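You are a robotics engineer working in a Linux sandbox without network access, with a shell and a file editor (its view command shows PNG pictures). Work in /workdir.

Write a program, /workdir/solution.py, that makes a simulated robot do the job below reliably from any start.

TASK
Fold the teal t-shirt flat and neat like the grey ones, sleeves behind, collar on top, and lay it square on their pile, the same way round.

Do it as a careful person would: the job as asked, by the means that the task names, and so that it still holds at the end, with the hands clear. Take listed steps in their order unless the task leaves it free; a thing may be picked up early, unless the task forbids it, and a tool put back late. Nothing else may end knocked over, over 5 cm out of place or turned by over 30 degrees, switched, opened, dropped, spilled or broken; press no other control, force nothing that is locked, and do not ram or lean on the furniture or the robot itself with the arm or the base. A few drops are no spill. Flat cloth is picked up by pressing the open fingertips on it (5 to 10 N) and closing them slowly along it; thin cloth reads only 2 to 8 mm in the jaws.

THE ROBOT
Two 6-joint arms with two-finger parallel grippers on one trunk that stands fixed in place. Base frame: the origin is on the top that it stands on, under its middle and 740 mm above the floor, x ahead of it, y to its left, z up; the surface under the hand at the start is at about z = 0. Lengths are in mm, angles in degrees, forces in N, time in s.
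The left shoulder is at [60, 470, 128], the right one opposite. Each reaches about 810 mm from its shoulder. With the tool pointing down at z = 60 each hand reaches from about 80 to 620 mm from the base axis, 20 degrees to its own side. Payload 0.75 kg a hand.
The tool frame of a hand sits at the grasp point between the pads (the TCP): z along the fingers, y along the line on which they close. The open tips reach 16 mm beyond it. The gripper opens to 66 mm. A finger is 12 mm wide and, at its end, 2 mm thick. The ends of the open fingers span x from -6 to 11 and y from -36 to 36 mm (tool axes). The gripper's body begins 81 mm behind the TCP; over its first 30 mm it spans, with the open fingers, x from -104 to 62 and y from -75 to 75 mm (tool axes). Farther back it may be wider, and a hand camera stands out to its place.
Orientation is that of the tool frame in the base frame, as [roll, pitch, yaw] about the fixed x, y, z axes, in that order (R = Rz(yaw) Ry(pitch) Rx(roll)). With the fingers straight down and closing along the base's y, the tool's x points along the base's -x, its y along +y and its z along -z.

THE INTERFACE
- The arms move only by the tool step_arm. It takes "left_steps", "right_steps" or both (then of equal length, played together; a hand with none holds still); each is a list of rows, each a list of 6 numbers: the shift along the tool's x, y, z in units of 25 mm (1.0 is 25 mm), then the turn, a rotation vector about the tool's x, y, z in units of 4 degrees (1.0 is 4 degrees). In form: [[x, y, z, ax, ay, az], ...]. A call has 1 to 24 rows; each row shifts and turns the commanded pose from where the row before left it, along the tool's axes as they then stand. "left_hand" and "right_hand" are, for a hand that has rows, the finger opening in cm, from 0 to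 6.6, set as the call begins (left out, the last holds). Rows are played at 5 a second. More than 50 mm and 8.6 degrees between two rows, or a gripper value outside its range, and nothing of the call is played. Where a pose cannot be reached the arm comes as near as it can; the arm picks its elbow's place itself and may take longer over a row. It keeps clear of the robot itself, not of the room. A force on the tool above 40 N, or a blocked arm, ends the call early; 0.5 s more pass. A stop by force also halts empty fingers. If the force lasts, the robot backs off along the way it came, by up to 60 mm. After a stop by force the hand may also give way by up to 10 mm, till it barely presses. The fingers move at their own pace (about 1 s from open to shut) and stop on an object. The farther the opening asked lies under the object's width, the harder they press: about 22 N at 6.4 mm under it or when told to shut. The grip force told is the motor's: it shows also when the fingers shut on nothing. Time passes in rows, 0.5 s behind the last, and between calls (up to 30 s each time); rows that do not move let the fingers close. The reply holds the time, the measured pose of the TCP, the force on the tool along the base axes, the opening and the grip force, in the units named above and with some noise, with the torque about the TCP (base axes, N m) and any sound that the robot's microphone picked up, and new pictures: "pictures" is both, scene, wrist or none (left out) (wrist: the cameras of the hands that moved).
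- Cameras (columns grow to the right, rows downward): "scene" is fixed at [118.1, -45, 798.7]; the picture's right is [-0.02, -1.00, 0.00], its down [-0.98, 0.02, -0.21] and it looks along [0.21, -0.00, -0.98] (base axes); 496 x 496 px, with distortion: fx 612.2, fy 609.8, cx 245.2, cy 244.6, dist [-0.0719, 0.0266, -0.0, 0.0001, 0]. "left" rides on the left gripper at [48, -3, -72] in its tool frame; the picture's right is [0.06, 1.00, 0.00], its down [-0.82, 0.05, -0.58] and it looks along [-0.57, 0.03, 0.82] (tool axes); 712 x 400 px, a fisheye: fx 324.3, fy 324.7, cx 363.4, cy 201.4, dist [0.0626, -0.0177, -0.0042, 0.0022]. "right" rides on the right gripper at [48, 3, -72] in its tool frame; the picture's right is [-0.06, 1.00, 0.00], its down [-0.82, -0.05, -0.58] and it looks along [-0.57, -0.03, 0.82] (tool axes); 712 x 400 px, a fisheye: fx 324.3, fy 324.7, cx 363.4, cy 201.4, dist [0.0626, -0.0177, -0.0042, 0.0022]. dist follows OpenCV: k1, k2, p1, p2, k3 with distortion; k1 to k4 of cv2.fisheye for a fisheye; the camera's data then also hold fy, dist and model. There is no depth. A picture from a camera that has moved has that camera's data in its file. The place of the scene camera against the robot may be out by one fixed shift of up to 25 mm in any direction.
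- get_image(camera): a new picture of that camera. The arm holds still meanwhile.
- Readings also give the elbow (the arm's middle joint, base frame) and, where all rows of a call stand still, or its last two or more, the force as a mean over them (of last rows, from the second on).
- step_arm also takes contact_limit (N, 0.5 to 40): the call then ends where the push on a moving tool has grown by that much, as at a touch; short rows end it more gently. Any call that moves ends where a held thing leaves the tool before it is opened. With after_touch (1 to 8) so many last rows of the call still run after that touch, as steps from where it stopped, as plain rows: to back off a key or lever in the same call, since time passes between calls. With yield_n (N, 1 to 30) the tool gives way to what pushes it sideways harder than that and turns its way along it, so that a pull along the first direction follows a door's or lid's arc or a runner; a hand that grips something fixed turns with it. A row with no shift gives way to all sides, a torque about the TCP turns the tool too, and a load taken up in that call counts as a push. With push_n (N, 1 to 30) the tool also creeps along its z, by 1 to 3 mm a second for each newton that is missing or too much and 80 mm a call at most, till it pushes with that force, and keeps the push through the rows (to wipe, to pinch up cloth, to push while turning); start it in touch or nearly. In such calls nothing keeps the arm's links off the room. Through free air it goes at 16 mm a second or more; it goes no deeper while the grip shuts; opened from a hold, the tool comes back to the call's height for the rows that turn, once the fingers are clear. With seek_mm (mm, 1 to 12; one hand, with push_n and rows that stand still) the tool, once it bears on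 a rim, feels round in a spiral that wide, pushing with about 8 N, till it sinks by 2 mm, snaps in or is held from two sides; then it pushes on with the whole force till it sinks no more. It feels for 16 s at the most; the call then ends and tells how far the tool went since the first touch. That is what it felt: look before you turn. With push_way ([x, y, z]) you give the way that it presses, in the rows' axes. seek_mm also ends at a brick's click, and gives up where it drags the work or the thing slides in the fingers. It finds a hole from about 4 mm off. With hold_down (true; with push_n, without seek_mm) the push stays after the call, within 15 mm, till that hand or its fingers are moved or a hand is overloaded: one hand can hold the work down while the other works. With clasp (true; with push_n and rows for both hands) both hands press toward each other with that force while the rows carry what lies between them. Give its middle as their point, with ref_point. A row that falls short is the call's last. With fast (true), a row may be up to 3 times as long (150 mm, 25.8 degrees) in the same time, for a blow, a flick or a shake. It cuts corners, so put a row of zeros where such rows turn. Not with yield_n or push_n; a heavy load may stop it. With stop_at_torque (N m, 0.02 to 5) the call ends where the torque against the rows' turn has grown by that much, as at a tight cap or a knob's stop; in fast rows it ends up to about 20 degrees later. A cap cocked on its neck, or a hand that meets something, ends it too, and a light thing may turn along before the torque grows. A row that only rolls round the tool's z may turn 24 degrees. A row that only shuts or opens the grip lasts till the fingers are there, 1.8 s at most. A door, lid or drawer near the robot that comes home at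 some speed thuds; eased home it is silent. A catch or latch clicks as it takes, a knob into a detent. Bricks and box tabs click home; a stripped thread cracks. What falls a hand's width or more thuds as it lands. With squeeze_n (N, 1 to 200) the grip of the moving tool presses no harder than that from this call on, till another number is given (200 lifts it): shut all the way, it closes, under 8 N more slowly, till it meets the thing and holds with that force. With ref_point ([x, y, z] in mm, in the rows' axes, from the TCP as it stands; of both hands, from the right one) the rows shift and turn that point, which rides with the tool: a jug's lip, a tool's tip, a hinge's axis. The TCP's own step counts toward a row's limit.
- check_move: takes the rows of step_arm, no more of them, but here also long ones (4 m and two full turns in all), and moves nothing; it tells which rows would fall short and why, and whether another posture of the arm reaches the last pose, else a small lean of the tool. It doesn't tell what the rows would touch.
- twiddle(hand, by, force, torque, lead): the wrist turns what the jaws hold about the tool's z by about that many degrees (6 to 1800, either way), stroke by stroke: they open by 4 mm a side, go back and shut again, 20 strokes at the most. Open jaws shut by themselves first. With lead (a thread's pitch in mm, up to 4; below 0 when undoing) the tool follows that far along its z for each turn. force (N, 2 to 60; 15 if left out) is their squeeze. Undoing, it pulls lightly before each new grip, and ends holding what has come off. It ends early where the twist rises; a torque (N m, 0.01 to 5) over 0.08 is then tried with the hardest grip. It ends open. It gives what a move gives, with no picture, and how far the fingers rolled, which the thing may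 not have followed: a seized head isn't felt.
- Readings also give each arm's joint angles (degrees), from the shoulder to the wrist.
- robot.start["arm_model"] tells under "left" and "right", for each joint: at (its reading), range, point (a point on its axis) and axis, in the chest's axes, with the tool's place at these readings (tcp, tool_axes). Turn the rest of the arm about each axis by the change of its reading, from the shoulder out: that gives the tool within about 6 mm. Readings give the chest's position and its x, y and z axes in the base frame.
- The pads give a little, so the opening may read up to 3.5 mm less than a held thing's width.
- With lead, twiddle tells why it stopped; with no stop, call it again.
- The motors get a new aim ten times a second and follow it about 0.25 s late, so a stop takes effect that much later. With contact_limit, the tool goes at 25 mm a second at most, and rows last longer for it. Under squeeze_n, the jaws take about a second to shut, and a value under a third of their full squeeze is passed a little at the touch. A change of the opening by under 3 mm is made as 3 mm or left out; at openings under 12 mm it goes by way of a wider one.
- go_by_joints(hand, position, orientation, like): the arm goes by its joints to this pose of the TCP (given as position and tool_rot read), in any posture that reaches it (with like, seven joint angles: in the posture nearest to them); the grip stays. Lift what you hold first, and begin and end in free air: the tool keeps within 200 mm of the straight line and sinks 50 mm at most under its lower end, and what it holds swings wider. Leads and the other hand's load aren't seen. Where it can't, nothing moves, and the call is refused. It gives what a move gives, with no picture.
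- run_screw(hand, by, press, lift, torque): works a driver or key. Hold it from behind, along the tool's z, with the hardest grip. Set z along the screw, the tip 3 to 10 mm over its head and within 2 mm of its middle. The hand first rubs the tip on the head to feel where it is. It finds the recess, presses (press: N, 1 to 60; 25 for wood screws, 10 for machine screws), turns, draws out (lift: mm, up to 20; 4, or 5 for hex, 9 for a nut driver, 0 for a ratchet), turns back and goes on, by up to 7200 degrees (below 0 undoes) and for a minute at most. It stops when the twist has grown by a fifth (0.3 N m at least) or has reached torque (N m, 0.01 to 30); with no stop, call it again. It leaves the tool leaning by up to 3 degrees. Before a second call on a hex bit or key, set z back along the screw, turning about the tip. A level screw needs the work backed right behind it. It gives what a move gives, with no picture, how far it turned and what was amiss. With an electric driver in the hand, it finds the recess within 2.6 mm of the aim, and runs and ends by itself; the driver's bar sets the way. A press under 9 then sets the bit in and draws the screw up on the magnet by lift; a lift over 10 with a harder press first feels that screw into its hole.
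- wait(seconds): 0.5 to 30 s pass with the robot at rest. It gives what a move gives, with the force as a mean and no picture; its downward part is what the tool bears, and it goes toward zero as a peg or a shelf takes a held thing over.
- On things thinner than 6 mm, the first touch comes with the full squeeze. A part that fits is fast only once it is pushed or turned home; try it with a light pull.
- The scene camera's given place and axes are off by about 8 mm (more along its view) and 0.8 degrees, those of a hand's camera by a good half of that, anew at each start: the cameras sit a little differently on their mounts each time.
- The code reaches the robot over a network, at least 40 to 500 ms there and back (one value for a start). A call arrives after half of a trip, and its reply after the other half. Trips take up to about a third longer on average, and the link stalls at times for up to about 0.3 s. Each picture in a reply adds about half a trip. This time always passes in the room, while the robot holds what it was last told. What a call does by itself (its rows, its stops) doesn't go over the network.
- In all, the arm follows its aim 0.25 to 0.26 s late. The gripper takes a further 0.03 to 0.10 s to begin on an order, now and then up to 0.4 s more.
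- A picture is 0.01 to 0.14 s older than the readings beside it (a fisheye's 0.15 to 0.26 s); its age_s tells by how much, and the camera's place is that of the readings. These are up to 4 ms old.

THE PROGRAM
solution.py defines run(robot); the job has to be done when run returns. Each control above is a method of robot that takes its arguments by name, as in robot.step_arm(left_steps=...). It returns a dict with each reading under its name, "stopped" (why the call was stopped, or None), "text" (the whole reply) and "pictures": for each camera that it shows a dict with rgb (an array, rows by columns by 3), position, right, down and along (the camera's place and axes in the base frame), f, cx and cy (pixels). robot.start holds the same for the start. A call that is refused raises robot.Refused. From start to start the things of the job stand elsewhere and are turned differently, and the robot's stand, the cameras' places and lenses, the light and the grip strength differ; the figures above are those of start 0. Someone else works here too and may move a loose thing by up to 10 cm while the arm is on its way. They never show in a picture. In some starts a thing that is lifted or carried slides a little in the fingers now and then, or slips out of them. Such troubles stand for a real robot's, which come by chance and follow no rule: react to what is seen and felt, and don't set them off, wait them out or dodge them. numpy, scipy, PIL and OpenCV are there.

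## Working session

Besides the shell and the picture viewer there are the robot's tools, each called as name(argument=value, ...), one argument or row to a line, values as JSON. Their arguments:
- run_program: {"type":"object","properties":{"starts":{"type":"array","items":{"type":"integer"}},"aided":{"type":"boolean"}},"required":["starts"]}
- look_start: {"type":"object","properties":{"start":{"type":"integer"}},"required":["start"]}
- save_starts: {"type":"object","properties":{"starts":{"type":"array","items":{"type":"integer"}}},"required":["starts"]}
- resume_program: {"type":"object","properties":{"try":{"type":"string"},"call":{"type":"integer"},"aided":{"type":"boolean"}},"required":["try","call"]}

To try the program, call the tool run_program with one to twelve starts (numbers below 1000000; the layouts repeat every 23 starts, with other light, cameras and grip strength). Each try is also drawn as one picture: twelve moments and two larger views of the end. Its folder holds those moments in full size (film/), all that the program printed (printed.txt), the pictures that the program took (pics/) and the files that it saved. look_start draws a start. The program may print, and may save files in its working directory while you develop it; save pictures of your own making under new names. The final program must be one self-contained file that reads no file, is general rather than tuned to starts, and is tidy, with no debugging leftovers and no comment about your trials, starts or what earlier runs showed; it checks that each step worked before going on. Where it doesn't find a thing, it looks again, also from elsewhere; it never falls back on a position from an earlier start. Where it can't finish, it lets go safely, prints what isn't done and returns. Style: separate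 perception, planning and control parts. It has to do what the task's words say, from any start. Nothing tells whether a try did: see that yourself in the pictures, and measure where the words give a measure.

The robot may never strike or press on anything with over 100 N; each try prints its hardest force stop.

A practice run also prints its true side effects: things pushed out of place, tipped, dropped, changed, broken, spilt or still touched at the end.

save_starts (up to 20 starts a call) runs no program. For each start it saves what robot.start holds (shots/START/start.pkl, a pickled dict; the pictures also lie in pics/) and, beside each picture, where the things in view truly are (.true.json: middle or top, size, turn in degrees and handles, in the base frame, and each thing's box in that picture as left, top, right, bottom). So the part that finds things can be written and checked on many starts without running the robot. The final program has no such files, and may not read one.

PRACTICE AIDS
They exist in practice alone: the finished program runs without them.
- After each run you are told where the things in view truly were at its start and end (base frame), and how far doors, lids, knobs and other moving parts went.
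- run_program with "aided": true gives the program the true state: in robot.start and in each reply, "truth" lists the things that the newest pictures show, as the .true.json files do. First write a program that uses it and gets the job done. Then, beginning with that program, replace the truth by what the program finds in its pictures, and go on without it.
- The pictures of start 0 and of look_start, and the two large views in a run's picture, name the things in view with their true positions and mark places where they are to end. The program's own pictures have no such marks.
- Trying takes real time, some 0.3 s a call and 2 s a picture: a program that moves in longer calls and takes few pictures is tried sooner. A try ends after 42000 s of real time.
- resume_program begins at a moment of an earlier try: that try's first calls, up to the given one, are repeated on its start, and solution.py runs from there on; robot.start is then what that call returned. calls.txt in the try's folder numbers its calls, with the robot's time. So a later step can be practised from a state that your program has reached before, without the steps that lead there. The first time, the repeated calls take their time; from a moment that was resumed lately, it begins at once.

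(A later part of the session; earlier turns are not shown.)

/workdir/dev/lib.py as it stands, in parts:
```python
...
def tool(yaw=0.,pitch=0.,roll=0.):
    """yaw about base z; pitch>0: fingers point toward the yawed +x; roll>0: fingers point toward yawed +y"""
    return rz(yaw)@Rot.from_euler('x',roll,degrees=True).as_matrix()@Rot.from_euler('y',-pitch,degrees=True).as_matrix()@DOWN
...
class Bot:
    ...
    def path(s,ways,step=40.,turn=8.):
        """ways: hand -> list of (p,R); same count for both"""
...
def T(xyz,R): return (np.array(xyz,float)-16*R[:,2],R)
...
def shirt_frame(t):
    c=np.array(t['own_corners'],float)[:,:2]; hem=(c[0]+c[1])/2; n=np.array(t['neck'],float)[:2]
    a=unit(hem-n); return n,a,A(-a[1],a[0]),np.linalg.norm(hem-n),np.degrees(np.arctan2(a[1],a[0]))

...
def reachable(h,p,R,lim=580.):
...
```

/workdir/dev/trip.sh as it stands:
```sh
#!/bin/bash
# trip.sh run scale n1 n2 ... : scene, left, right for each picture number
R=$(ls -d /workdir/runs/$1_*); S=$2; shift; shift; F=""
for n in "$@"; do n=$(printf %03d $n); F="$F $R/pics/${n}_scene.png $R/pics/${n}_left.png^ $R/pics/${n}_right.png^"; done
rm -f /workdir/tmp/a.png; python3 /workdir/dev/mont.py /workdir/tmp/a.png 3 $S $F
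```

```bash
cd /workdir; ls; ls dev runs; cat dev/lib.py; cat dev/e7.py
```

```text
dev
pics
runs
shots
solution.py
start0
tmp
tools_m.py
dev:
dry.py
e1.py
e2.py
e3.py
e4.py
e5.py
e6.py
e7.py
last.sh
lib.py
mont.py
ortho.py
trip.sh

runs:
002_start1
004_start13
005_start13
006_start13
007_start13
008_start13
009_start13
010_start13
011_start13
import time, pickle
import numpy as np, cv2
from scipy.spatial.transform import Rotation as Rot, Slerp
from PIL import Image

HANDS=('left','right')
def rpy(a): return Rot.from_euler('xyz',a,degrees=True).as_matrix()
def rz(d): return Rot.from_euler('z',d,degrees=True).as_matrix()
DOWN=np.diag([-1.,1.,-1.])
def tool(yaw=0.,pitch=0.,roll=0.):
    """yaw about base z; pitch>0: fingers point toward the yawed +x; roll>0: fingers point toward yawed +y"""
    return rz(yaw)@Rot.from_euler('x',roll,degrees=True).as_matrix()@Rot.from_euler('y',-pitch,degrees=True).as_matrix()@DOWN
def A(*a): return np.array(a,float)

class Bot:
    def __init__(s,robot,cmd=None):
        s.r=robot; s.last=robot.start; s.n=0; s.t0=time.time()
        s.cmd={h:s.meas(h) for h in HANDS}
        s.log={}
        import glob
        if s.last['clock']==0:
            for h in HANDS: s.cmd[h]=(s.cmd[h][0],tool(0))
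        else:
            for f in sorted(glob.glob('/workdir/runs/*/cmds.pkl')):
                d=pickle.load(open(f,'rb'))
                if s.key() in d: s.cmd=d[s.key()]; print('cmd from',f)
    def key(s): return (s.last['clock'],tuple(s.last['left_position']),tuple(s.last['right_position']))
    def save(s):
        s.log[s.key()]=dict(s.cmd); pickle.dump(s.log,open('cmds.pkl','wb'))
    def meas(s,h): return np.array(s.last[h+'_position'],float), rpy(s.last[h+'_tool_rot'])
    def show(s,tag):
        o=f"[{s.n}] {tag} t={s.last['clock']} rt={time.time()-s.t0:.0f} stop={s.last['stopped']}"
        for h in HANDS:
            p,R=s.meas(h); cp,cR=s.cmd[h]
            o+=f"\n    {h[0]} tip={np.round(p+16*R[:,2])} e={np.round(p-cp)} F={np.round(s.last[h+'_force'])} gap={s.last[h+'_finger_gap']} gf={s.last[h+'_gripper_force']}"
        print(o,flush=True)
    def call(s,name,tag='',**k):
        r=getattr(s.r,name)(**k); s.n+=1
        if 'left_position' in r or 'right_position' in r: s.last={**s.last,**r}
        s.save()
        if tag is not None: s.show(tag or name)
        for ln in r.get('text','').split('\n'):
            if not ln.startswith(('left_','right_','clock','chest','left joints','right joints')) and name!='get_image': print('   TEXT',ln[:300])
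        return r
    def rows(s,h,poses):
        p,R=s.cmd[h]; out=[]
        for q,Q in poses:
            out.append([*(R.T@(q-p)/25),*(Rot.from_matrix(R.T@Q).as_rotvec(degrees=True)/4)]); p,R=q,Q
        s.cmd[h]=(np.array(p,float),R)
        return [[float(v) for v in r] for r in out]
    def play(s,paths,tag='',**k):
        n=len(next(iter(paths.values())))
        paths={h:[reachable(h,*x) for x in pp] for h,pp in paths.items()}
        paths=s.path(paths,48,8.4); n=len(next(iter(paths.values())))
        for h,pp in paths.items():
            q=np.array([joints(h,*x) for x in pp])
            if np.abs(q[:,5]).max()>172 or q[:,4].max()>124 or np.abs(q[:,3]).max()>172: print('   JOINT WARN',h,q.min(0).round(),q.max(0).round())
        for i in range(0,n,24):
            kk=dict(k)
            if i+24<n: kk.pop('pictures',None)
            for h,pp in paths.items(): kk[h+'_steps']=s.rows(h,pp[i:i+24])
            r=s.call('step_arm',tag,**kk)
            if r['stopped'] or 'out of reach' in r['text'] or 'short by' in r['text']:
                raise RuntimeError('call ended early')
        return r
    def path(s,ways,step=40.,turn=8.):
        """ways: hand -> list of (p,R); same count for both"""
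        cur={h:s.cmd[h] for h in ways}; out={h:[] for h in ways}
        for i in range(len(next(iter(ways.values())))):
            n=1; tg={}
            for h in ways:
                q,Q=ways[h][i]; q=cur[h][0] if q is None else np.array(q,float); Q=cur[h][1] if Q is None else Q
                tg[h]=(q,Q)
                n=max(n,int(np.ceil(np.linalg.norm(q-cur[h][0])/step)),int(np.ceil(np.degrees(Rot.from_matrix(cur[h][1].T@Q).magnitude())/turn)))
            for h in ways:
                p,R=cur[h]; q,Q=tg[h]; rv=Rot.from_matrix(R.T@Q).as_rotvec()
                out[h]+=[(p+(q-p)*j/n,R@Rot.from_rotvec(rv*j/n).as_matrix()) for j in range(1,n+1)]
                cur[h]=tg[h]
        return out
    def go(s,tag='',left=None,right=None,step=40.,turn=8.,hold=0,**k):
        ways={h:(w if isinstance(w,list) else [w]) for h,w in (('left',left),('right',right)) if w is not None}
        P=s.path(ways,step,turn)
        for h in P: P[h]+=[P[h][-1]]*hold
        return s.play(P,tag,**k)
    def still(s,hands,n,tag='',**k):
        return s.play({h:[s.cmd[h]]*n for h in hands},tag,**k)
    def pic(s,cam):
        r=s.call('get_image',None,camera=cam); return r['pictures'][cam]
    def sync(s,h): s.cmd[h]=s.meas(h)
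    def settle(s,tg,tag='settle',n=1,**k):
        """shift the command by the measured error; the tracked command is then the target"""
        for _ in range(n):
            for h,(q,Q) in tg.items():
                s.cmd[h]=(s.meas(h)[0],s.cmd[h][1])
            r=s.go(tag,**{h:(q,Q) for h,(q,Q) in tg.items()},step=15,**k)
        return r
    def pinch(s,tg,gap=3.0,force=6,zt=4.,pics=None,slow=False):
        """tg: hand -> (xy of the tips, R)"""
        hs=list(tg)
        at=lambda h,z:(A(*tg[h][0][:2],z)-16*tg[h][1][:,2],tg[h][1])
        s.go('over',**{h:at(h,zt+50) for h in hs},**{h+'_hand':gap for h in hs})
        s.go('low',**{h:at(h,zt+12) for h in hs},step=15)
        s.settle({h:at(h,zt+5) for h in hs})
        k={'pictures':pics} if pics else {}
        s.still(hs,4,'press',push_n=force,**k)
        r=s.still(hs,3,'close',**({'push_n':force} if slow else {}),**{h+'_hand':0 for h in hs})
        for h in hs: s.cmd[h]=(s.meas(h)[0]+7*s.cmd[h][1][:,2],s.cmd[h][1])
        s.save()
        return r
    def tip(s,h):
        p,R=s.meas(h); return p+16*R[:,2]
    def truth(s,r=None):
        for t in (r or s.last).get('truth',[]):
            if t['name'].startswith('teal'):
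                print('   TRUTH',str({k:v for k,v in t.items() if k not in('name','box','corners')}).replace('.0,',',').replace('.0]',']')); return t
def T(xyz,R): return (np.array(xyz,float)-16*R[:,2],R)
def unit(v): return np.array(v,float)/np.linalg.norm(v)
def shirt_frame(t):
    c=np.array(t['own_corners'],float)[:,:2]; hem=(c[0]+c[1])/2; n=np.array(t['neck'],float)[:2]
    a=unit(hem-n); return n,a,A(-a[1],a[0]),np.linalg.norm(hem-n),np.degrees(np.arctan2(a[1],a[0]))

SH={'left':A(60,470,128),'right':A(60,-470,128)}
def reachable(h,p,R,lim=580.):
    tip=p+16*R[:,2]; d=tip-SH[h]; ax=unit([d[1],-d[0],0])
    def ok(a):
        Q=Rot.from_rotvec(ax*a).as_matrix()@R
        return np.linalg.norm(tip-216*Q[:,2]-SH[h])<=lim+.01 and joints(h,tip-16*Q[:,2],Q)[4]<=116.01
    if ok(0): return p,R
    hi=.1
    while not ok(hi) and hi<1.7: hi+=.1
    if hi>=1.7: print('   UNREACHABLE',h,tip)
    lo=hi-.1
    for _ in range(8):
        m=(lo+hi)/2; lo,hi=(lo,m) if ok(m) else (m,hi)
    Q=Rot.from_rotvec(ax*hi).as_matrix()@R
    return tip-16*Q[:,2],Q
def joints(h,p,R):
    w=p-200*R[:,2]-SH[h]; az=np.arctan2(w[1],w[0]); d=np.linalg.norm(w); L1,L2,off=306.,300.,np.radians(11.2)
    a=np.arccos(np.clip((L1*L1+d*d-L2*L2)/(2*L1*d),-1,1)); e=np.pi-np.arccos(np.clip((L1*L1+L2*L2-d*d)/(2*L1*L2),-1,1))
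    up=np.arctan2(np.hypot(w[0],w[1]),w[2])-a
    F=Rot.from_euler('ZY',[az,up+e]).as_matrix()
    j5,j6,j7=Rot.from_matrix(F.T@R).as_euler('ZYZ')
    sg=-1 if h=='left' else 1
    return np.degrees([sg*az,up-off,e+off,sg*j5,j6,sg*j7])
def pair(c,ang,z,D,pl=0,pr=0,roll=0):
    """left hand at +D/2 along ang, right at -D/2; closing across; roll>0 points the fingers to the left of ang"""
    d=A(np.cos(np.radians(ang)),np.sin(np.radians(ang)))
    return T([*(c+d*D/2),z],tool(ang-180,pl,-roll)),T([*(c-d*D/2),z],tool(ang,pr,roll))
def seq(b,tag,L_,**k):
    r=b.go(tag,left=[x[0] for x in L_],right=[x[1] for x in L_],**k); b.truth(r); return r
def across(c,ang,z,D,pl=0,pr=0,lean=0):
    """hands either side of an axis ang (collar->hem); closing along the axis; lean>0: fingers point toward the collar; pl, pr>0: fingers point inward"""
    n=A(-np.sin(np.radians(ang)),np.cos(np.radians(ang)))
    return T([*(c+n*D/2),z],tool(ang-90,pl,-lean)),T([*(c-n*D/2),z],tool(ang-90,-pr,-lean))
def e2(a): return A(np.cos(np.radians(a)),np.sin(np.radians(a)))
def tow(g0,h0,g1,h1,L=200.,n=24,k=.35):
    a0=g0-L*e2(h0); a1=g1-L*e2(h1); d=np.linalg.norm(a1-a0)*k
    c=[a0,a0+d*e2(h0),a1-d*e2(h1),a1]; out=[]
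    for t in np.linspace(0,1,400):
        p=(1-t)**3*c[0]+3*t*(1-t)**2*c[1]+3*t*t*(1-t)*c[2]+t**3*c[3]
        v=(1-t)**2*(c[1]-c[0])+2*t*(1-t)*(c[2]-c[1])+t*t*(c[3]-c[2])
        out.append([*(p+L*unit(v)),np.degrees(np.arctan2(v[1],v[0]))])
    out=np.array(out); s=np.r_[0,np.cumsum(np.linalg.norm(np.diff(out[:,:2],axis=0),axis=1))]
    return np.array([np.interp(np.linspace(0,s[-1],n+1),s,out[:,i]) for i in range(3)]).T
def look(h,target,dist,az,el):
    """pose whose hand camera looks at target from azimuth az (direction of view) and elevation el"""
    R=tool(az,90-el-35); return (np.array(target)-dist*(R@unit([-.57,0,.82]))-R@A(48,0,-72),R)

def sym(c,ang,z,D,inward=0,lean=0):
    """hands either side of an axis ang, closing along it, cameras outside/inside mirrored; lean>0: fingers point along +ang"""
    n=e2(ang+90)
    return T([*(c+n*D/2),z],tool(ang-90,inward,lean)),T([*(c-n*D/2),z],tool(ang+90,inward,-lean))
def run(robot):
    b=Bot(robot)
    t=b.truth(robot.start); n,a,l,L,yaw=shirt_frame(t)
    D=320; c=n+a*(L-16)
    L_,R_=sym(c,yaw,0,D,25)
    seq(b,'pre',[sym(c-A(100,0),yaw,150,D+100,10)])
    b.pinch({'left':(c+l*D/2,L_[1]),'right':(c-l*D/2,R_[1])})
    seq(b,'lift',[sym(c-a*30,yaw,50,D,25),sym(A(400,-20),0,230,D,25),sym(A(250,0),0,420,D,30),sym(A(250,0),0,530,D,40,20)],step=45,pictures='both')
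    seq(b,'out',[sym(A(570,0),0,530,D,40,50)],step=35,hold=3,pictures='both')
    seq(b,'lay1',[sym(A(565,0),0,490,D,40,50),sym(A(350,0),0,275,D,25,40)],step=30,pictures='both')
    seq(b,'lay2',[sym(A(130,0),0,50,D,10,25),sym(A(110,0),0,15,D,10,25)],step=30)
    b.still(HANDS,2,'open',left_hand=2.5,right_hand=2.5)
    seq(b,'up',[sym(A(100,0),0,70,D+40,10,25),sym(A(280,0),0,220,800,0,0)],pictures='both')
```

View /workdir/start0/pics/000_scene.png

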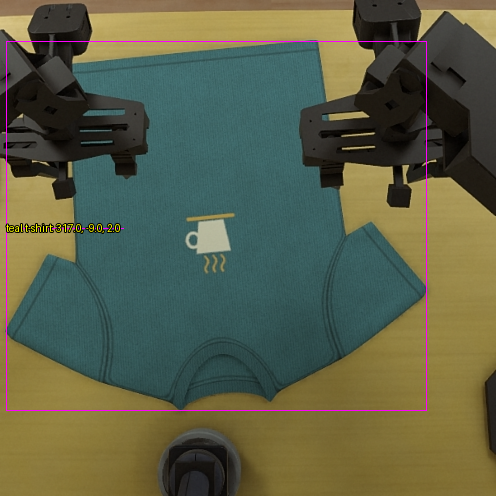

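```bash
cd /workdir; cat dev/lib.py dev/e7.py > solution.py; python3 dev/dry.py | tail -20
```

```text
   TRUTH {'centre': [319, -33, 2], 'top_z': 8, 'own_corners': [[577, -217, 2], [580, 147, 3], [194, 242, 3], [190, -306, 3]], 'lies_open': 1, 'neck': [95, -31, 2]}
DRY n=12  l [ 32  20  65   0  82 -59]..[52 25 71  9 92 44] tilt 10 clear 235 r [ 25   8  80   0  78 -66]..[40 17 85  9 86 32] tilt 10 clear 235
DRY n=4  l [ 27  30  46  12  74 -68]..[ 31  49  65  23  79 -61] tilt 25 clear 116 r [ 20  22  62  13  70 -77]..[ 24  41  77  25  75 -69] tilt 25 clear 116
DRY n=3  l [ 27  50  48  23  69 -71]..[ 27  51  50  24  72 -69] tilt 25 clear 78 r [ 20  41  63  25  65 -79]..[ 20  43  65  26  68 -77] tilt 25 clear 78
DRY n=1  l [ 27  51  51  24  68 -71]..[ 27  51  51  24  68 -71] tilt 25 clear 71 r [ 20  44  66  26  64 -80]..[ 20  44  66  26  64 -80] tilt 25 clear 71
DRY n=4  l [ 27  51  51  24  68 -71]..[ 27  51  51  24  68 -71] tilt 25 clear 71 r [ 20  44  66  26  64 -80]..[ 20  44  66  26  64 -80] tilt 25 clear 71
DRY n=3  l [ 27  51  51  24  68 -71]..[ 27  51  51  24  68 -71] tilt 25 clear 71 r [ 20  44  66  26  64 -80]..[ 20  44  66  26  64 -80] tilt 25 clear 71
DRY n=18  l [ 27  -6  41  12  68 -71]..[ 51  46  75  24 104 -34] tilt 49 clear 94 r [ 21  -6  41  12  64 -79]..[ 51  39  82  26 104 -34] tilt 49 clear 94
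DRY n=13  l [ 23  -5  41  14  44 -96]..[ 46  16  42  33  93 -45] tilt 83 clear 456 r [ 23  -5  41  14  44 -96]..[ 46  16  42  33  93 -45] tilt 83 clear 456
DRY n=14  l [ 23 -17  42 -17  46 -93]..[ 53  16 107  31  68 -40] tilt 46 clear 280 r [ 23 -17  42 -17  46 -93]..[ 53  16 107  31  68 -40] tilt 46 clear 280
DRY n=13  l [ 56 -19 111 -39  45 -33]..[ 98   0 135 -20  50  34] tilt 27 clear 66 r [ 56 -19 111 -39  44 -34]..[ 98   0 135 -20  50  34] tilt 27 clear 66
DRY n=2  l [ 98   0 135 -39  45  34]..[ 98   0 135 -39  45  34] tilt 27 clear 66 r [ 98   0 135 -39  44  34]..[ 98   0 135 -39  44  34] tilt 27 clear 66
DRY n=11  l [ 17 -34 111 -35  50 -73]..[101  -5 137   0  93  30] tilt 0 clear 94 r [ 17 -34 111 -35  50 -73]..[101  -5 137   0  93  30] tilt 0 clear 94
```

run_program(
  starts=[13],
  aided=true,
)

```text
start 13: the program ran to its end; ended at 33 s after 12 calls; force stops 0; side effects: none; picture: runs/012_start13/film.png
truly, at the start (base frame, mm): teal t-shirt middle [319.0, -33.0, 2.0], its own corners (two of the hem, then the upper outer ends) [[577.0, -217.0, 2.0], [580.0, 147.0, 3.0], [194.0, 242.0, 3.0], [190.0, -306.0, 3.0]], the middle of its top edge [95.0, -31.0, 2.0], 100% lying open; folded grey t-shirt middle [430.0, 408.0, 31.0], turned 91.0 degrees; folded grey t-shirt middle [422.0, 403.0, 10.0], turned 89.0 degrees
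truly, at the end (base frame, mm): teal t-shirt middle [341.0, -6.0, 5.0], its own corners (two of the hem, then the upper outer ends) [[90.0, -182.0, 17.0], [99.0, 145.0, 22.0], [466.0, 260.0, 1.0], [461.0, -232.0, 9.0]], the middle of its top edge [560.0, -5.0, 8.0], 96% lying open; folded grey t-shirt middle [430.0, 408.0, 31.0], turned 91.0 degrees; folded grey t-shirt middle [422.0, 403.0, 10.0], turned 89.0 degrees
op=None
    l tip=[564. 126.   8.] e=[ 0.  1. -1.] F=[-4.  2.  2.] gap=30.0 gf=0.0
    r tip=[ 561. -195.    7.] e=[-1.  0. -2.] F=[-0.  0.  2.] gap=30.0 gf=0.1
[5] press t=7.7 rt=19 stop=None
    l tip=[566. 124.   7.] e=[ 2. -1. -2.] F=[-4.  3.  7.] gap=30.0 gf=0.0
    r tip=[ 563. -193.    4.] e=[ 2.  2. -6.] F=[-3. -2.  6.] gap=29.7 gf=0.1
[6] close t=13.7 rt=97 stop=None
    l tip=[567. 122.   7.] e=[ 4. -3. -2.] F=[-2.  1.  6.] gap=3.6 gf=5.4
    r tip=[ 564. -192.    3.] e=[ 3.  2. -6.] F=[-2. -1.  7.] gap=3.6 gf=27.1
[7] lift t=17.9 rt=137 stop=None
    l tip=[253. 160. 523.] e=[ 4.  0. -6.] F=[ 1. -1.  2.] gap=3.1 gf=3.4
    r tip=[ 252. -159.  522.] e=[ 3.  1. -7.] F=[ 1.  2. -1.] gap=3.4 gf=26.3
   TRUTH {'centre': [254, 6, 277], 'top_z': 532, 'own_corners': [[252, -174, 512], [270, 160, 521], [284, 195, 126], [294, -169, 123]], 'lies_open': 0.11, 'neck': [274, 8, 54]}
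[8] out t=21.7 rt=170 stop=None
    l tip=[567. 160. 528.] e=[-3.  0. -2.] F=[ 1. -0.  2.] gap=2.0 gf=27.0
    r tip=[ 568. -157.  526.] e=[-2.  3. -4.] F=[-2. -0. -1.] gap=3.1 gf=27.1
   TRUTH {'centre': [569, 3, 284], 'top_z': 540, 'own_corners': [[579, -177, 521], [577, 159, 540], [613, 181, 132], [608, -167, 130]], 'lies_open': 0.12, 'neck': [558, 4, 62]}
[9] lay1 t=25.1 rt=200 stop=None
    l tip=[349. 161. 273.] e=[-1.  1. -2.] F=[ 1. -3.  2.] gap=1.7 gf=27.1
    r tip=[ 349. -162.  271.] e=[-0. -1. -4.] F=[2. 4. 2.] gap=3.1 gf=27.1
   TRUTH {'centre': [441, -1, 76], 'top_z': 280, 'own_corners': [[352, -183, 266], [360, 150, 278], [533, 208, 10], [502, -202, 5]], 'lies_open': 0.49, 'neck': [576, 5, 2]}
[10] lay2 t=28.4 rt=226 stop=None
    l tip=[108. 164.  20.] e=[-2.  4.  5.] F=[-0. -0.  2.] gap=1.7 gf=26.9
    r tip=[ 110. -164.   23.] e=[-1. -4.  8.] F=[-1.  1.  2.] gap=2.8 gf=27.0
   TRUTH {'centre': [341, -5, 6], 'top_z': 35, 'own_corners': [[111, -192, 19], [120, 157, 22], [469, 260, 1], [461, -232, 9]], 'lies_open': 0.93, 'neck': [561, -6, 8]}
[11] open t=29.8 rt=234 stop=None
    l tip=[108. 165.  19.] e=[-2.  5.  4.] F=[0. 0. 1.] gap=24.9 gf=0.0
    r tip=[ 109. -164.   22.] e=[-1. -4.  7.] F=[1. 0. 1.] gap=24.9 gf=0.0
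[12] up t=32.5 rt=246 stop=None
    l tip=[274. 403. 223.] e=[-6.  3.  3.] F=[-1.  2. -3.] gap=24.9 gf=0.1
    r tip=[ 275. -401.  220.] e=[-5. -1.  0.] F=[-2. -0. -2.] gap=24.9 gf=0.0
   TRUTH {'centre': [341, -6, 5], 'top_z': 35, 'own_corners': [[90, -182, 17], [99, 145, 22], [466, 260, 1], [461, -232, 9]], 'lies_open': 0.96, 'neck': [560, -5, 8]}
```

View /workdir/runs/012_start13/film.png

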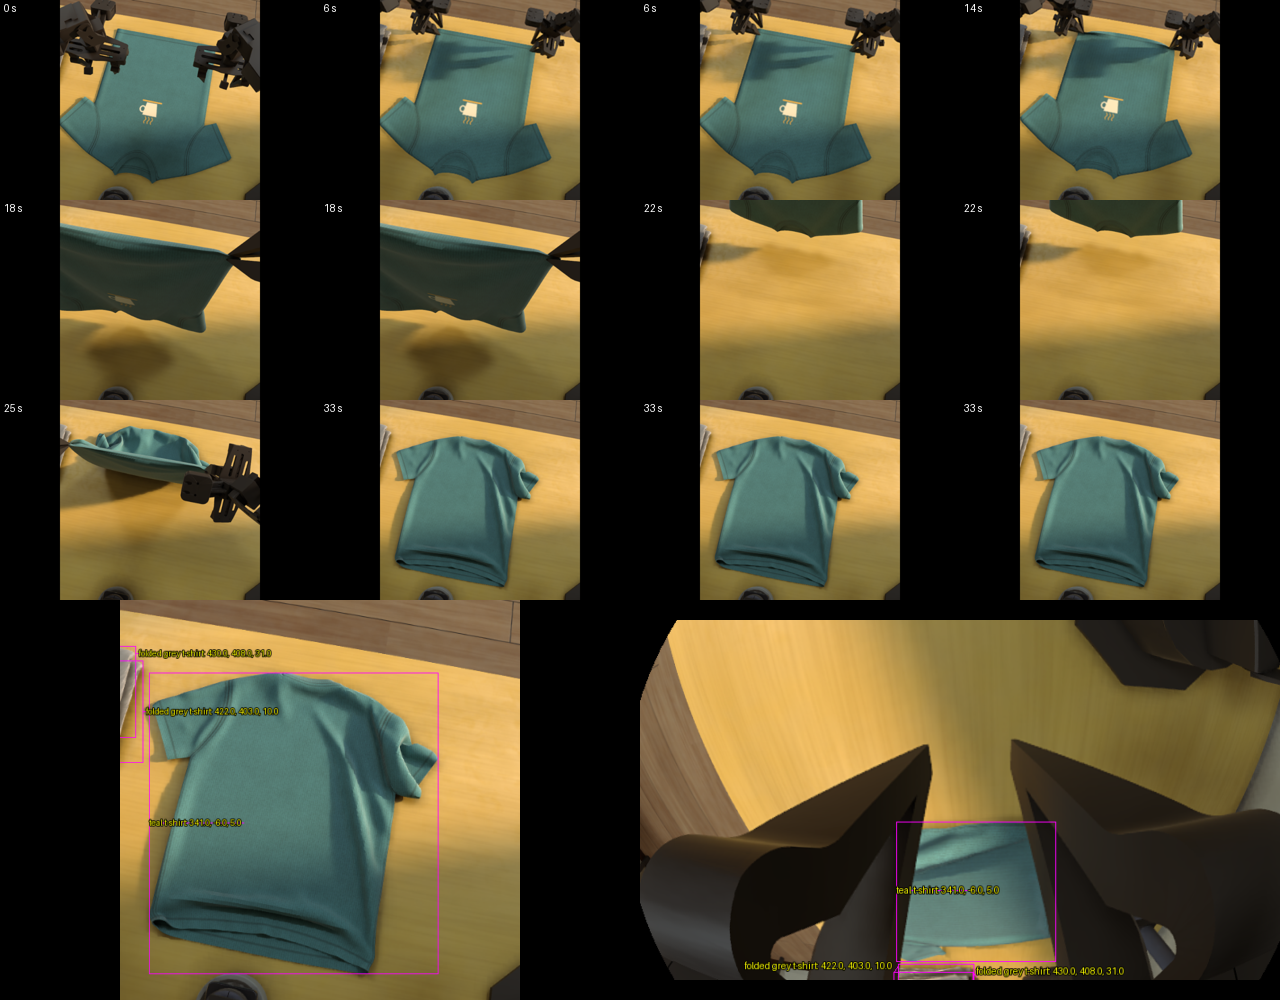

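```bash
cd /workdir; ls runs/012_start13/pics; cat dev/last.sh; dev/last.sh 012_start13 4 0.7
```

```text
000_left.json
000_left.png
000_right.json
000_right.png
000_scene.json
000_scene.png
009_left.json
009_left.png
009_right.json
009_right.png
009_scene.json
009_scene.png
010_left.json
010_left.png
010_right.json
010_right.png
010_scene.json
010_scene.png
011_left.json
011_left.png
011_right.json
011_right.png
011_scene.json
011_scene.png
014_left.json
014_left.png
014_right.json
014_right.png
014_scene.json
014_scene.png
#!/bin/bash
# last.sh run count scale : montage of the last <count> triples
R=$(ls -d /workdir/runs/$1_*); N=$(ls $R/pics | grep scene.png | tail -$2 | cut -c1-3 | sed 's/^0*//'); echo $N; /workdir/dev/trip.sh $1 $3 $N
ls: cannot access '/workdir/runs/012_start13_*': No such file or directory
ls: cannot access '/pics': No such file or directory
ls: cannot access '/workdir/runs/012_start13_*': No such file or directory
Traceback (most recent call last):
  File "/workdir/dev/mont.py", line 13, in <module>
    W=max(r.shape[1] for r in rows)
ValueError: max() iterable argument is empty
```

View /workdir/tmp/a.png

```text
The path /workdir/tmp/a.png does not exist. Please provide a valid path.
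```

```bash
cd /workdir; dev/last.sh 012 4 0.8
```

```text
9 10 11 14
```

View /workdir/tmp/a.png

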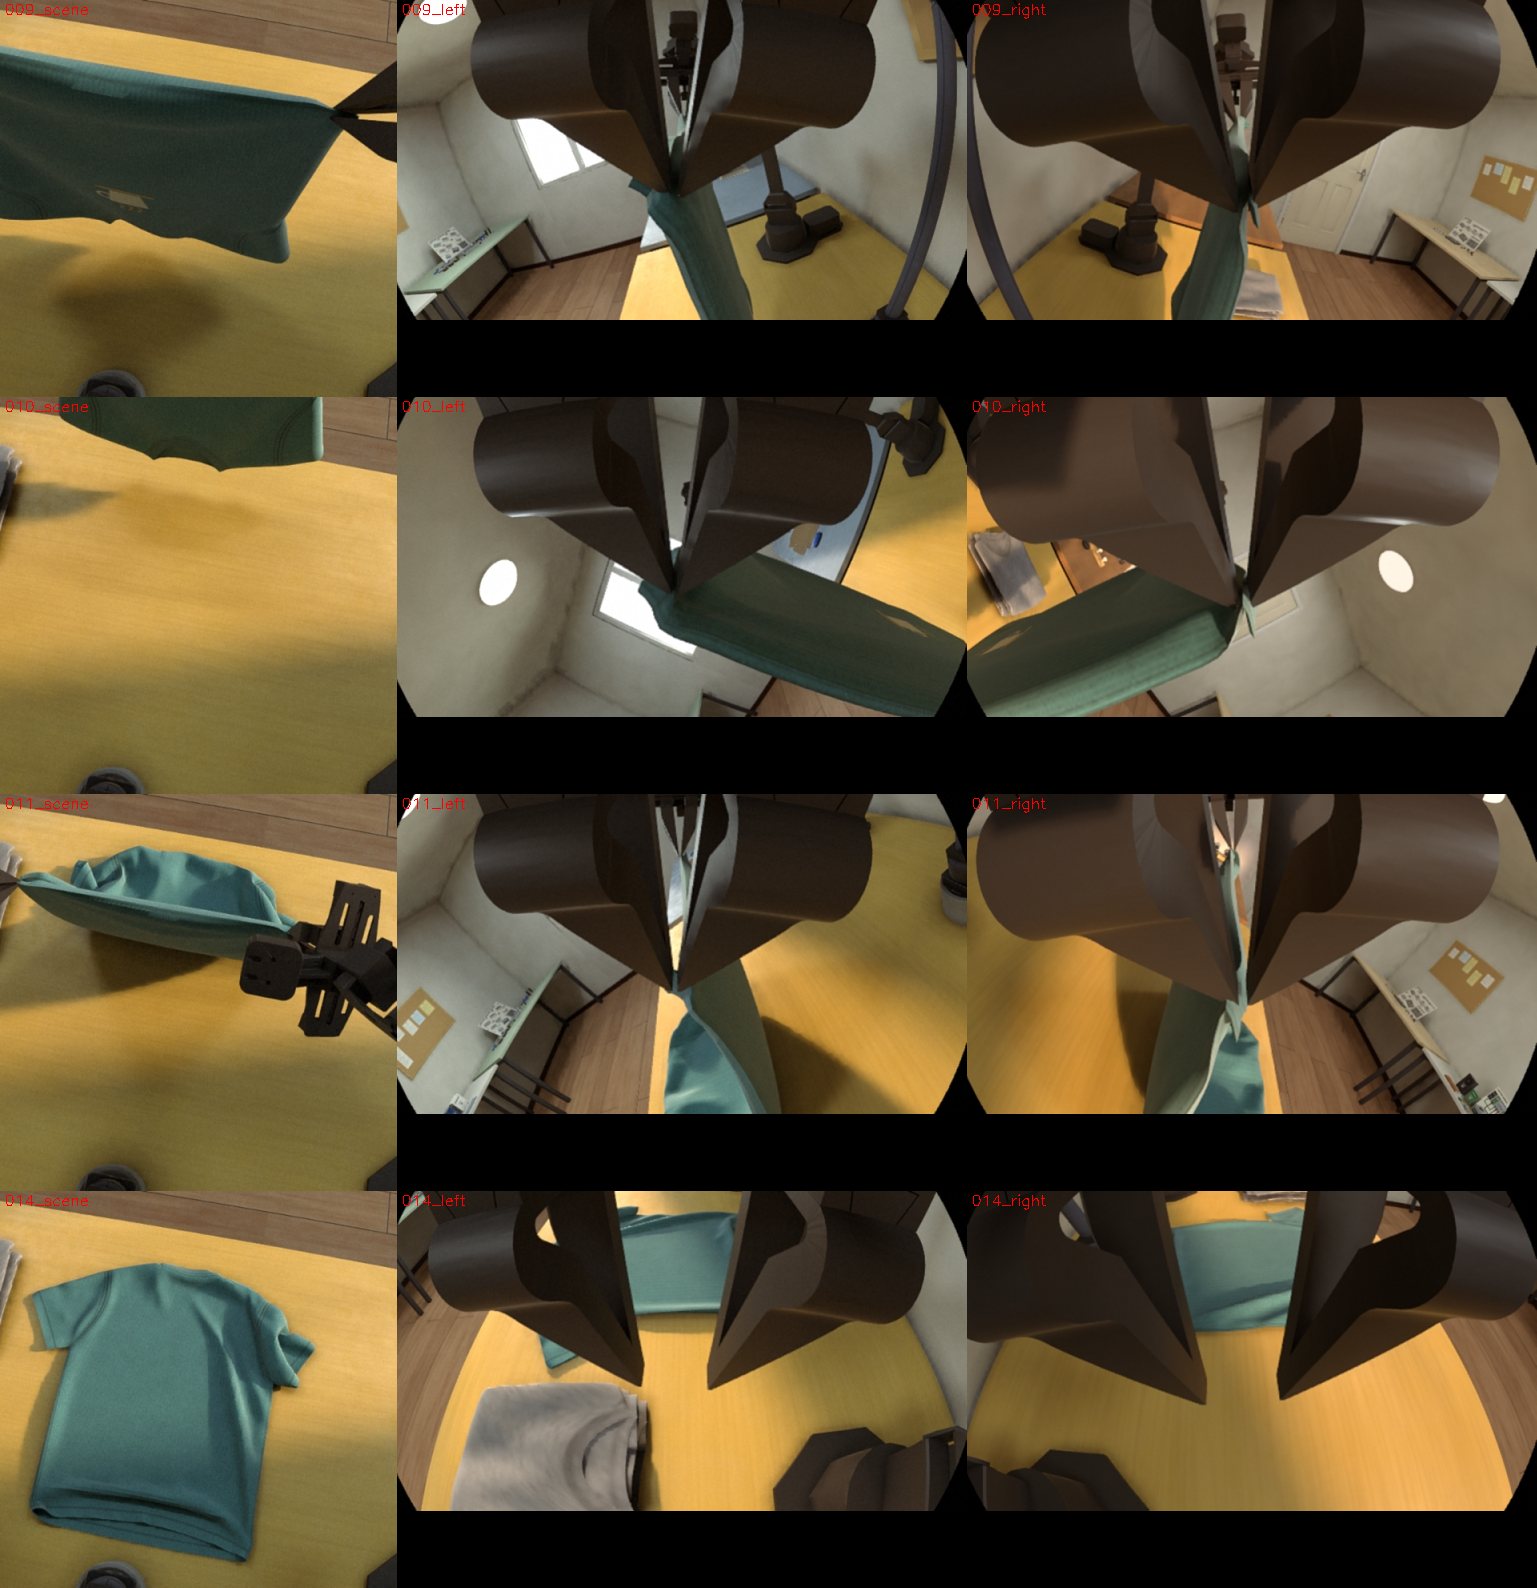

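```bash
cd /workdir; cat > tmp/reach.py <<'E'
import sys,json,glob; sys.path.insert(0,'dev')
from lib import *
def tilt(h,xy,z=4):
    p,R=reachable(h,*T([*xy,z],tool(0))); return np.degrees(np.arccos(-R[2,2]))
for s in range(23):
    tr=json.load(open(f'shots/{s}/pics/000_scene.true.json')) if glob.glob(f'shots/{s}/pics/000_scene.true.json') else None
    if tr is None: print(glob.glob(f'shots/{s}/pics/*')); break
    th=tr if isinstance(tr,list) else tr.get('things',tr)
    t=[x for x in th if x['name'].startswith('teal')][0]
    n,a,l,L,yaw=shirt_frame(t)
    o=f'{s:2d} neck {n.round()} yaw {yaw:5.1f} '
    for v in (105,-105):
        sh=n+a*35+l*v; he=n+a*(L-22)+l*v
        o+=f'| v={v} sh {sh.round()} hem {he.round()} Lsh {tilt("left",sh):3.0f} Rhem {tilt("right",he):3.0f}  Rsh {tilt("right",sh):3.0f} Lhem {tilt("left",he):3.0f}'
    print(o.replace('.',''))
E
python3 tmp/reach.py | grep -v UNREACH
```

```text
 0 neck [ 94 -29] yaw   52 | v=105 sh [119  79] hem [544 117] Lsh   0 Rhem  57  Rsh   0 Lhem   7| v=-105 sh [ 138 -130] hem [563 -92] Lsh   9 Rhem  15  Rsh   0 Lhem  54
 1 neck [ 80 -65] yaw  -27 | v=105 sh [120  38] hem [546  18] Lsh   0 Rhem  31  Rsh   0 Lhem  24| v=-105 sh [ 110 -172] hem [ 537 -191] Lsh  19 Rhem   0  Rsh   0 Lhem  97
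 2 neck [  86 -115] yaw  172 | v=105 sh [88 -4] hem [496 122] Lsh   0 Rhem  46  Rsh   0 Lhem   0| v=-105 sh [ 150 -205] hem [558 -79] Lsh  29 Rhem  16  Rsh   0 Lhem  48
 3 neck [ 113 -111] yaw   93 | v=105 sh [131  -2] hem [552  67] Lsh   0 Rhem  44  Rsh   0 Lhem  17| v=-105 sh [ 164 -209] hem [ 586 -140] Lsh  31 Rhem  13  Rsh   0 Lhem  97
 4 neck [103 -64] yaw   17 | v=105 sh [135  42] hem [561  54] Lsh   0 Rhem  43  Rsh   0 Lhem  21| v=-105 sh [ 141 -168] hem [ 568 -156] Lsh  19 Rhem   6  Rsh   0 Lhem  97
 5 neck [ 122 -141] yaw   88 | v=105 sh [141 -32] hem [562  33] Lsh   0 Rhem  38  Rsh   0 Lhem  25| v=-105 sh [ 173 -239] hem [ 594 -174] Lsh  40 Rhem  10  Rsh   0 Lhem  97
 6 neck [  80 -138] yaw  199 | v=105 sh [ 77 -27] hem [479 118] Lsh   0 Rhem  41  Rsh   0 Lhem   0| v=-105 sh [ 149 -225] hem [550 -80] Lsh  35 Rhem  14  Rsh   0 Lhem  47
 7 neck [107 -95] yaw   71 | v=105 sh [129  14] hem [552  66] Lsh   0 Rhem  43  Rsh   0 Lhem  17| v=-105 sh [ 155 -195] hem [ 578 -142] Lsh  26 Rhem  11  Rsh   0 Lhem  97
 8 neck [  72 -117] yaw   96 | v=105 sh [89 -8] hem [510  63] Lsh   0 Rhem  34  Rsh   0 Lhem   9| v=-105 sh [ 124 -215] hem [ 545 -144] Lsh  31 Rhem   3  Rsh   0 Lhem  72
 9 neck [ 83 -34] yaw   15 | v=105 sh [115  72] hem [542  83] Lsh   0 Rhem  45  Rsh   0 Lhem  12| v=-105 sh [ 121 -138] hem [ 547 -127] Lsh  10 Rhem   6  Rsh   0 Lhem  62
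10 neck [  83 -113] yaw  178 | v=105 sh [84 -2] hem [491 128] Lsh   0 Rhem  47  Rsh   0 Lhem   0| v=-105 sh [ 148 -202] hem [555 -72] Lsh  28 Rhem  16  Rsh   0 Lhem  46
11 neck [ 95 -72] yaw  -20 | v=105 sh [134  32] hem [560  17] Lsh   0 Rhem  34  Rsh   0 Lhem  27| v=-105 sh [ 126 -178] hem [ 553 -193] Lsh  21 Rhem   0  Rsh   0 Lhem  97
12 neck [ 111 -152] yaw   66 | v=105 sh [134 -44] hem [558   6] Lsh   0 Rhem  31  Rsh   0 Lhem  29| v=-105 sh [ 158 -252] hem [ 582 -203] Lsh  44 Rhem   4  Rsh   0 Lhem  97
13 neck [ 95 -31] yaw  -05 | v=105 sh [131  74] hem [557  70] Lsh   0 Rhem  46  Rsh   0 Lhem  17| v=-105 sh [ 129 -136] hem [ 556 -140] Lsh  10 Rhem   6  Rsh   0 Lhem  78
14 neck [120 -81] yaw   69 | v=105 sh [142  27] hem [566  79] Lsh   0 Rhem  50  Rsh   0 Lhem  18| v=-105 sh [ 167 -181] hem [ 591 -130] Lsh  23 Rhem  15  Rsh   0 Lhem  97
15 neck [  77 -125] yaw  134 | v=105 sh [ 87 -15] hem [502  84] Lsh   0 Rhem  37  Rsh   0 Lhem   4| v=-105 sh [ 135 -219] hem [ 551 -120] Lsh  33 Rhem   8  Rsh   0 Lhem  60
16 neck [112 -18] yaw   19 | v=105 sh [144  88] hem [570 102] Lsh   0 Rhem  60  Rsh   0 Lhem  15| v=-105 sh [ 150 -122] hem [ 577 -108] Lsh   7 Rhem  15  Rsh   0 Lhem  65
17 neck [ 80 -17] yaw  -25 | v=105 sh [120  86] hem [546  68] Lsh   0 Rhem  42  Rsh   0 Lhem  15| v=-105 sh [ 110 -123] hem [ 536 -142] Lsh   6 Rhem   2  Rsh   0 Lhem  66
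18 neck [ 93 -65] yaw   52 | v=105 sh [118  43] hem [543  81] Lsh   0 Rhem  45  Rsh   0 Lhem  13| v=-105 sh [ 137 -166] hem [ 562 -128] Lsh  18 Rhem   9  Rsh   0 Lhem  70
19 neck [66 16] yaw   91 | v=105 sh [ 84 125] hem [505 193] Lsh   0 Rhem  97  Rsh   6 Lhem   0| v=-105 sh [117 -82] hem [538 -15] Lsh   0 Rhem  23  Rsh   0 Lhem  29
20 neck [ 88 -72] yaw   74 | v=105 sh [109  37] hem [532  91] Lsh   0 Rhem  46  Rsh   0 Lhem   9| v=-105 sh [ 136 -172] hem [ 559 -117] Lsh  19 Rhem  10  Rsh   0 Lhem  62
21 neck [  84 -157] yaw  209 | v=105 sh [ 79 -46] hem [478 106] Lsh   0 Rhem  38  Rsh   0 Lhem   0| v=-105 sh [ 154 -243] hem [553 -90] Lsh  40 Rhem  13  Rsh   0 Lhem  50
22 neck [74 38] yaw  101 | v=105 sh [ 90 148] hem [510 222] Lsh   0 Rhem  97  Rsh  12 Lhem   0| v=-105 sh [127 -59] hem [547  15] Lsh   0 Rhem  31  Rsh   0 Lhem  25
```

```bash
cd /workdir; cat dev/dry.py; cat dev/e4.py 2>/dev/null | head -40; cat runs/012_start13/calls.txt | cut -c1-150
```

```text
"""kinematic dry run: python3 dry.py [run call]"""
import sys, json, pickle, glob, numpy as np
ns={}; exec(open('/workdir/solution.py').read(),ns)
Rot=ns['Rot']
import os; os.chdir('/workdir/tmp')
BODY=np.array([[62,75,-81],[62,-75,-81],[-40,75,-81],[-40,-75,-81],[-104,25,-81],[-104,-25,-81],[-130,25,-120],[-130,-25,-120]])
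class Fake:
    def __init__(s,start=13):
        s.start=pickle.load(open(f'/workdir/shots/{start}/start.pkl','rb'))
        s.start['truth']=json.load(open(f'/workdir/shots/{start}/pics/000_left.true.json'))['things']
        s.p={h:(np.array(s.start[h+'_position']),ns['tool'](0)) for h in('left','right')}; s.t=0
        if len(sys.argv)>1:
            d=pickle.load(open(glob.glob(f'/workdir/runs/{sys.argv[1]}_*/cmds.pkl')[0],'rb'))
            ks=list(d); k=ks[int(sys.argv[2])-1] if int(sys.argv[2])>0 else ks[-1]
            s.p=dict(d[k]); s.start.update(s.reply()); s.start.update(clock=k[0],left_position=list(k[1]),right_position=list(k[2]))
    def reply(s):
        r=dict(s.start); r['clock']=round(s.t,1); r['text']='clock'; r.pop('truth',None)
        for h,(p,R) in s.p.items(): r[h+'_position']=list(p.round(1)); r[h+'_tool_rot']=list(Rot.from_matrix(R).as_euler('xyz',degrees=True))
        return r
    def step_arm(s,**k):
        n=0;o=''
        for h in s.p:
            p,R=s.p[h]; Q=[]; cl=999
            for row in k.get(h+'_steps',[]):
                row=np.array(row); assert np.linalg.norm(row[:3])<=2.001 and np.linalg.norm(row[3:])<=2.15,row
                p=p+R@row[:3]*25; R=R@Rot.from_rotvec(row[3:]*4,degrees=True).as_matrix(); Q.append(ns['joints'](h,p,R)); cl=min(cl,(p+BODY@R.T)[:,2].min())
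            s.p[h]=(p,R); n=max(n,len(Q))
            if Q: o+=f" {h[0]} {np.min(Q,0).round().astype(int)}..{np.max(Q,0).round().astype(int)} tilt {np.degrees(np.arccos(min(1,-R[2,2]))):.0f} clear {cl:.0f}"
        s.t+=n*.2+.6; print(f'DRY n={n}',o); return s.reply()
    def get_image(s,**k): return s.reply()
    def wait(s,**k): return s.reply()
ns['Bot'].show=lambda s,t:print(t,end=' ^\n') if 0 else None
ns['run'](Fake())
def run(robot):
    b=Bot(robot)
    x=354; D=430; y=1
    P=lambda x,z,roll=0:pair(A(x,y),90,z,D,0,0,roll)
    l,r=P(x,0)
    b.pinch({'left':(A(x,y+D/2),l[1]),'right':(A(x,y-D/2),r[1])})
    seq(b,'lift',[P(x-15,30,0),P(x-100,115,15),P(x-175,190,25)],step=20,hold=3,pictures='both')
    seq(b,'lay1',[P(x-160,160,30),P(x-90,90,40)],step=15,pictures='both')
    seq(b,'lay2',[P(x-25,25,40),P(x-12,14,40)],step=15,pictures='both')
    b.still(HANDS,2,'open',left_hand=2,right_hand=2)
    seq(b,'up',[P(x+15,50,40),pair(A(300,0),90,200,840)],pictures='both')
1 3.0 s step_arm
2 4.4 s step_arm
3 5.6 s step_arm
4 6.4 s step_arm
5 7.7 s step_arm
6 13.7 s step_arm
7 17.9 s step_arm
8 21.7 s step_arm
9 25.1 s step_arm
10 28.4 s step_arm
11 29.8 s step_arm
12 32.5 s step_arm
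```

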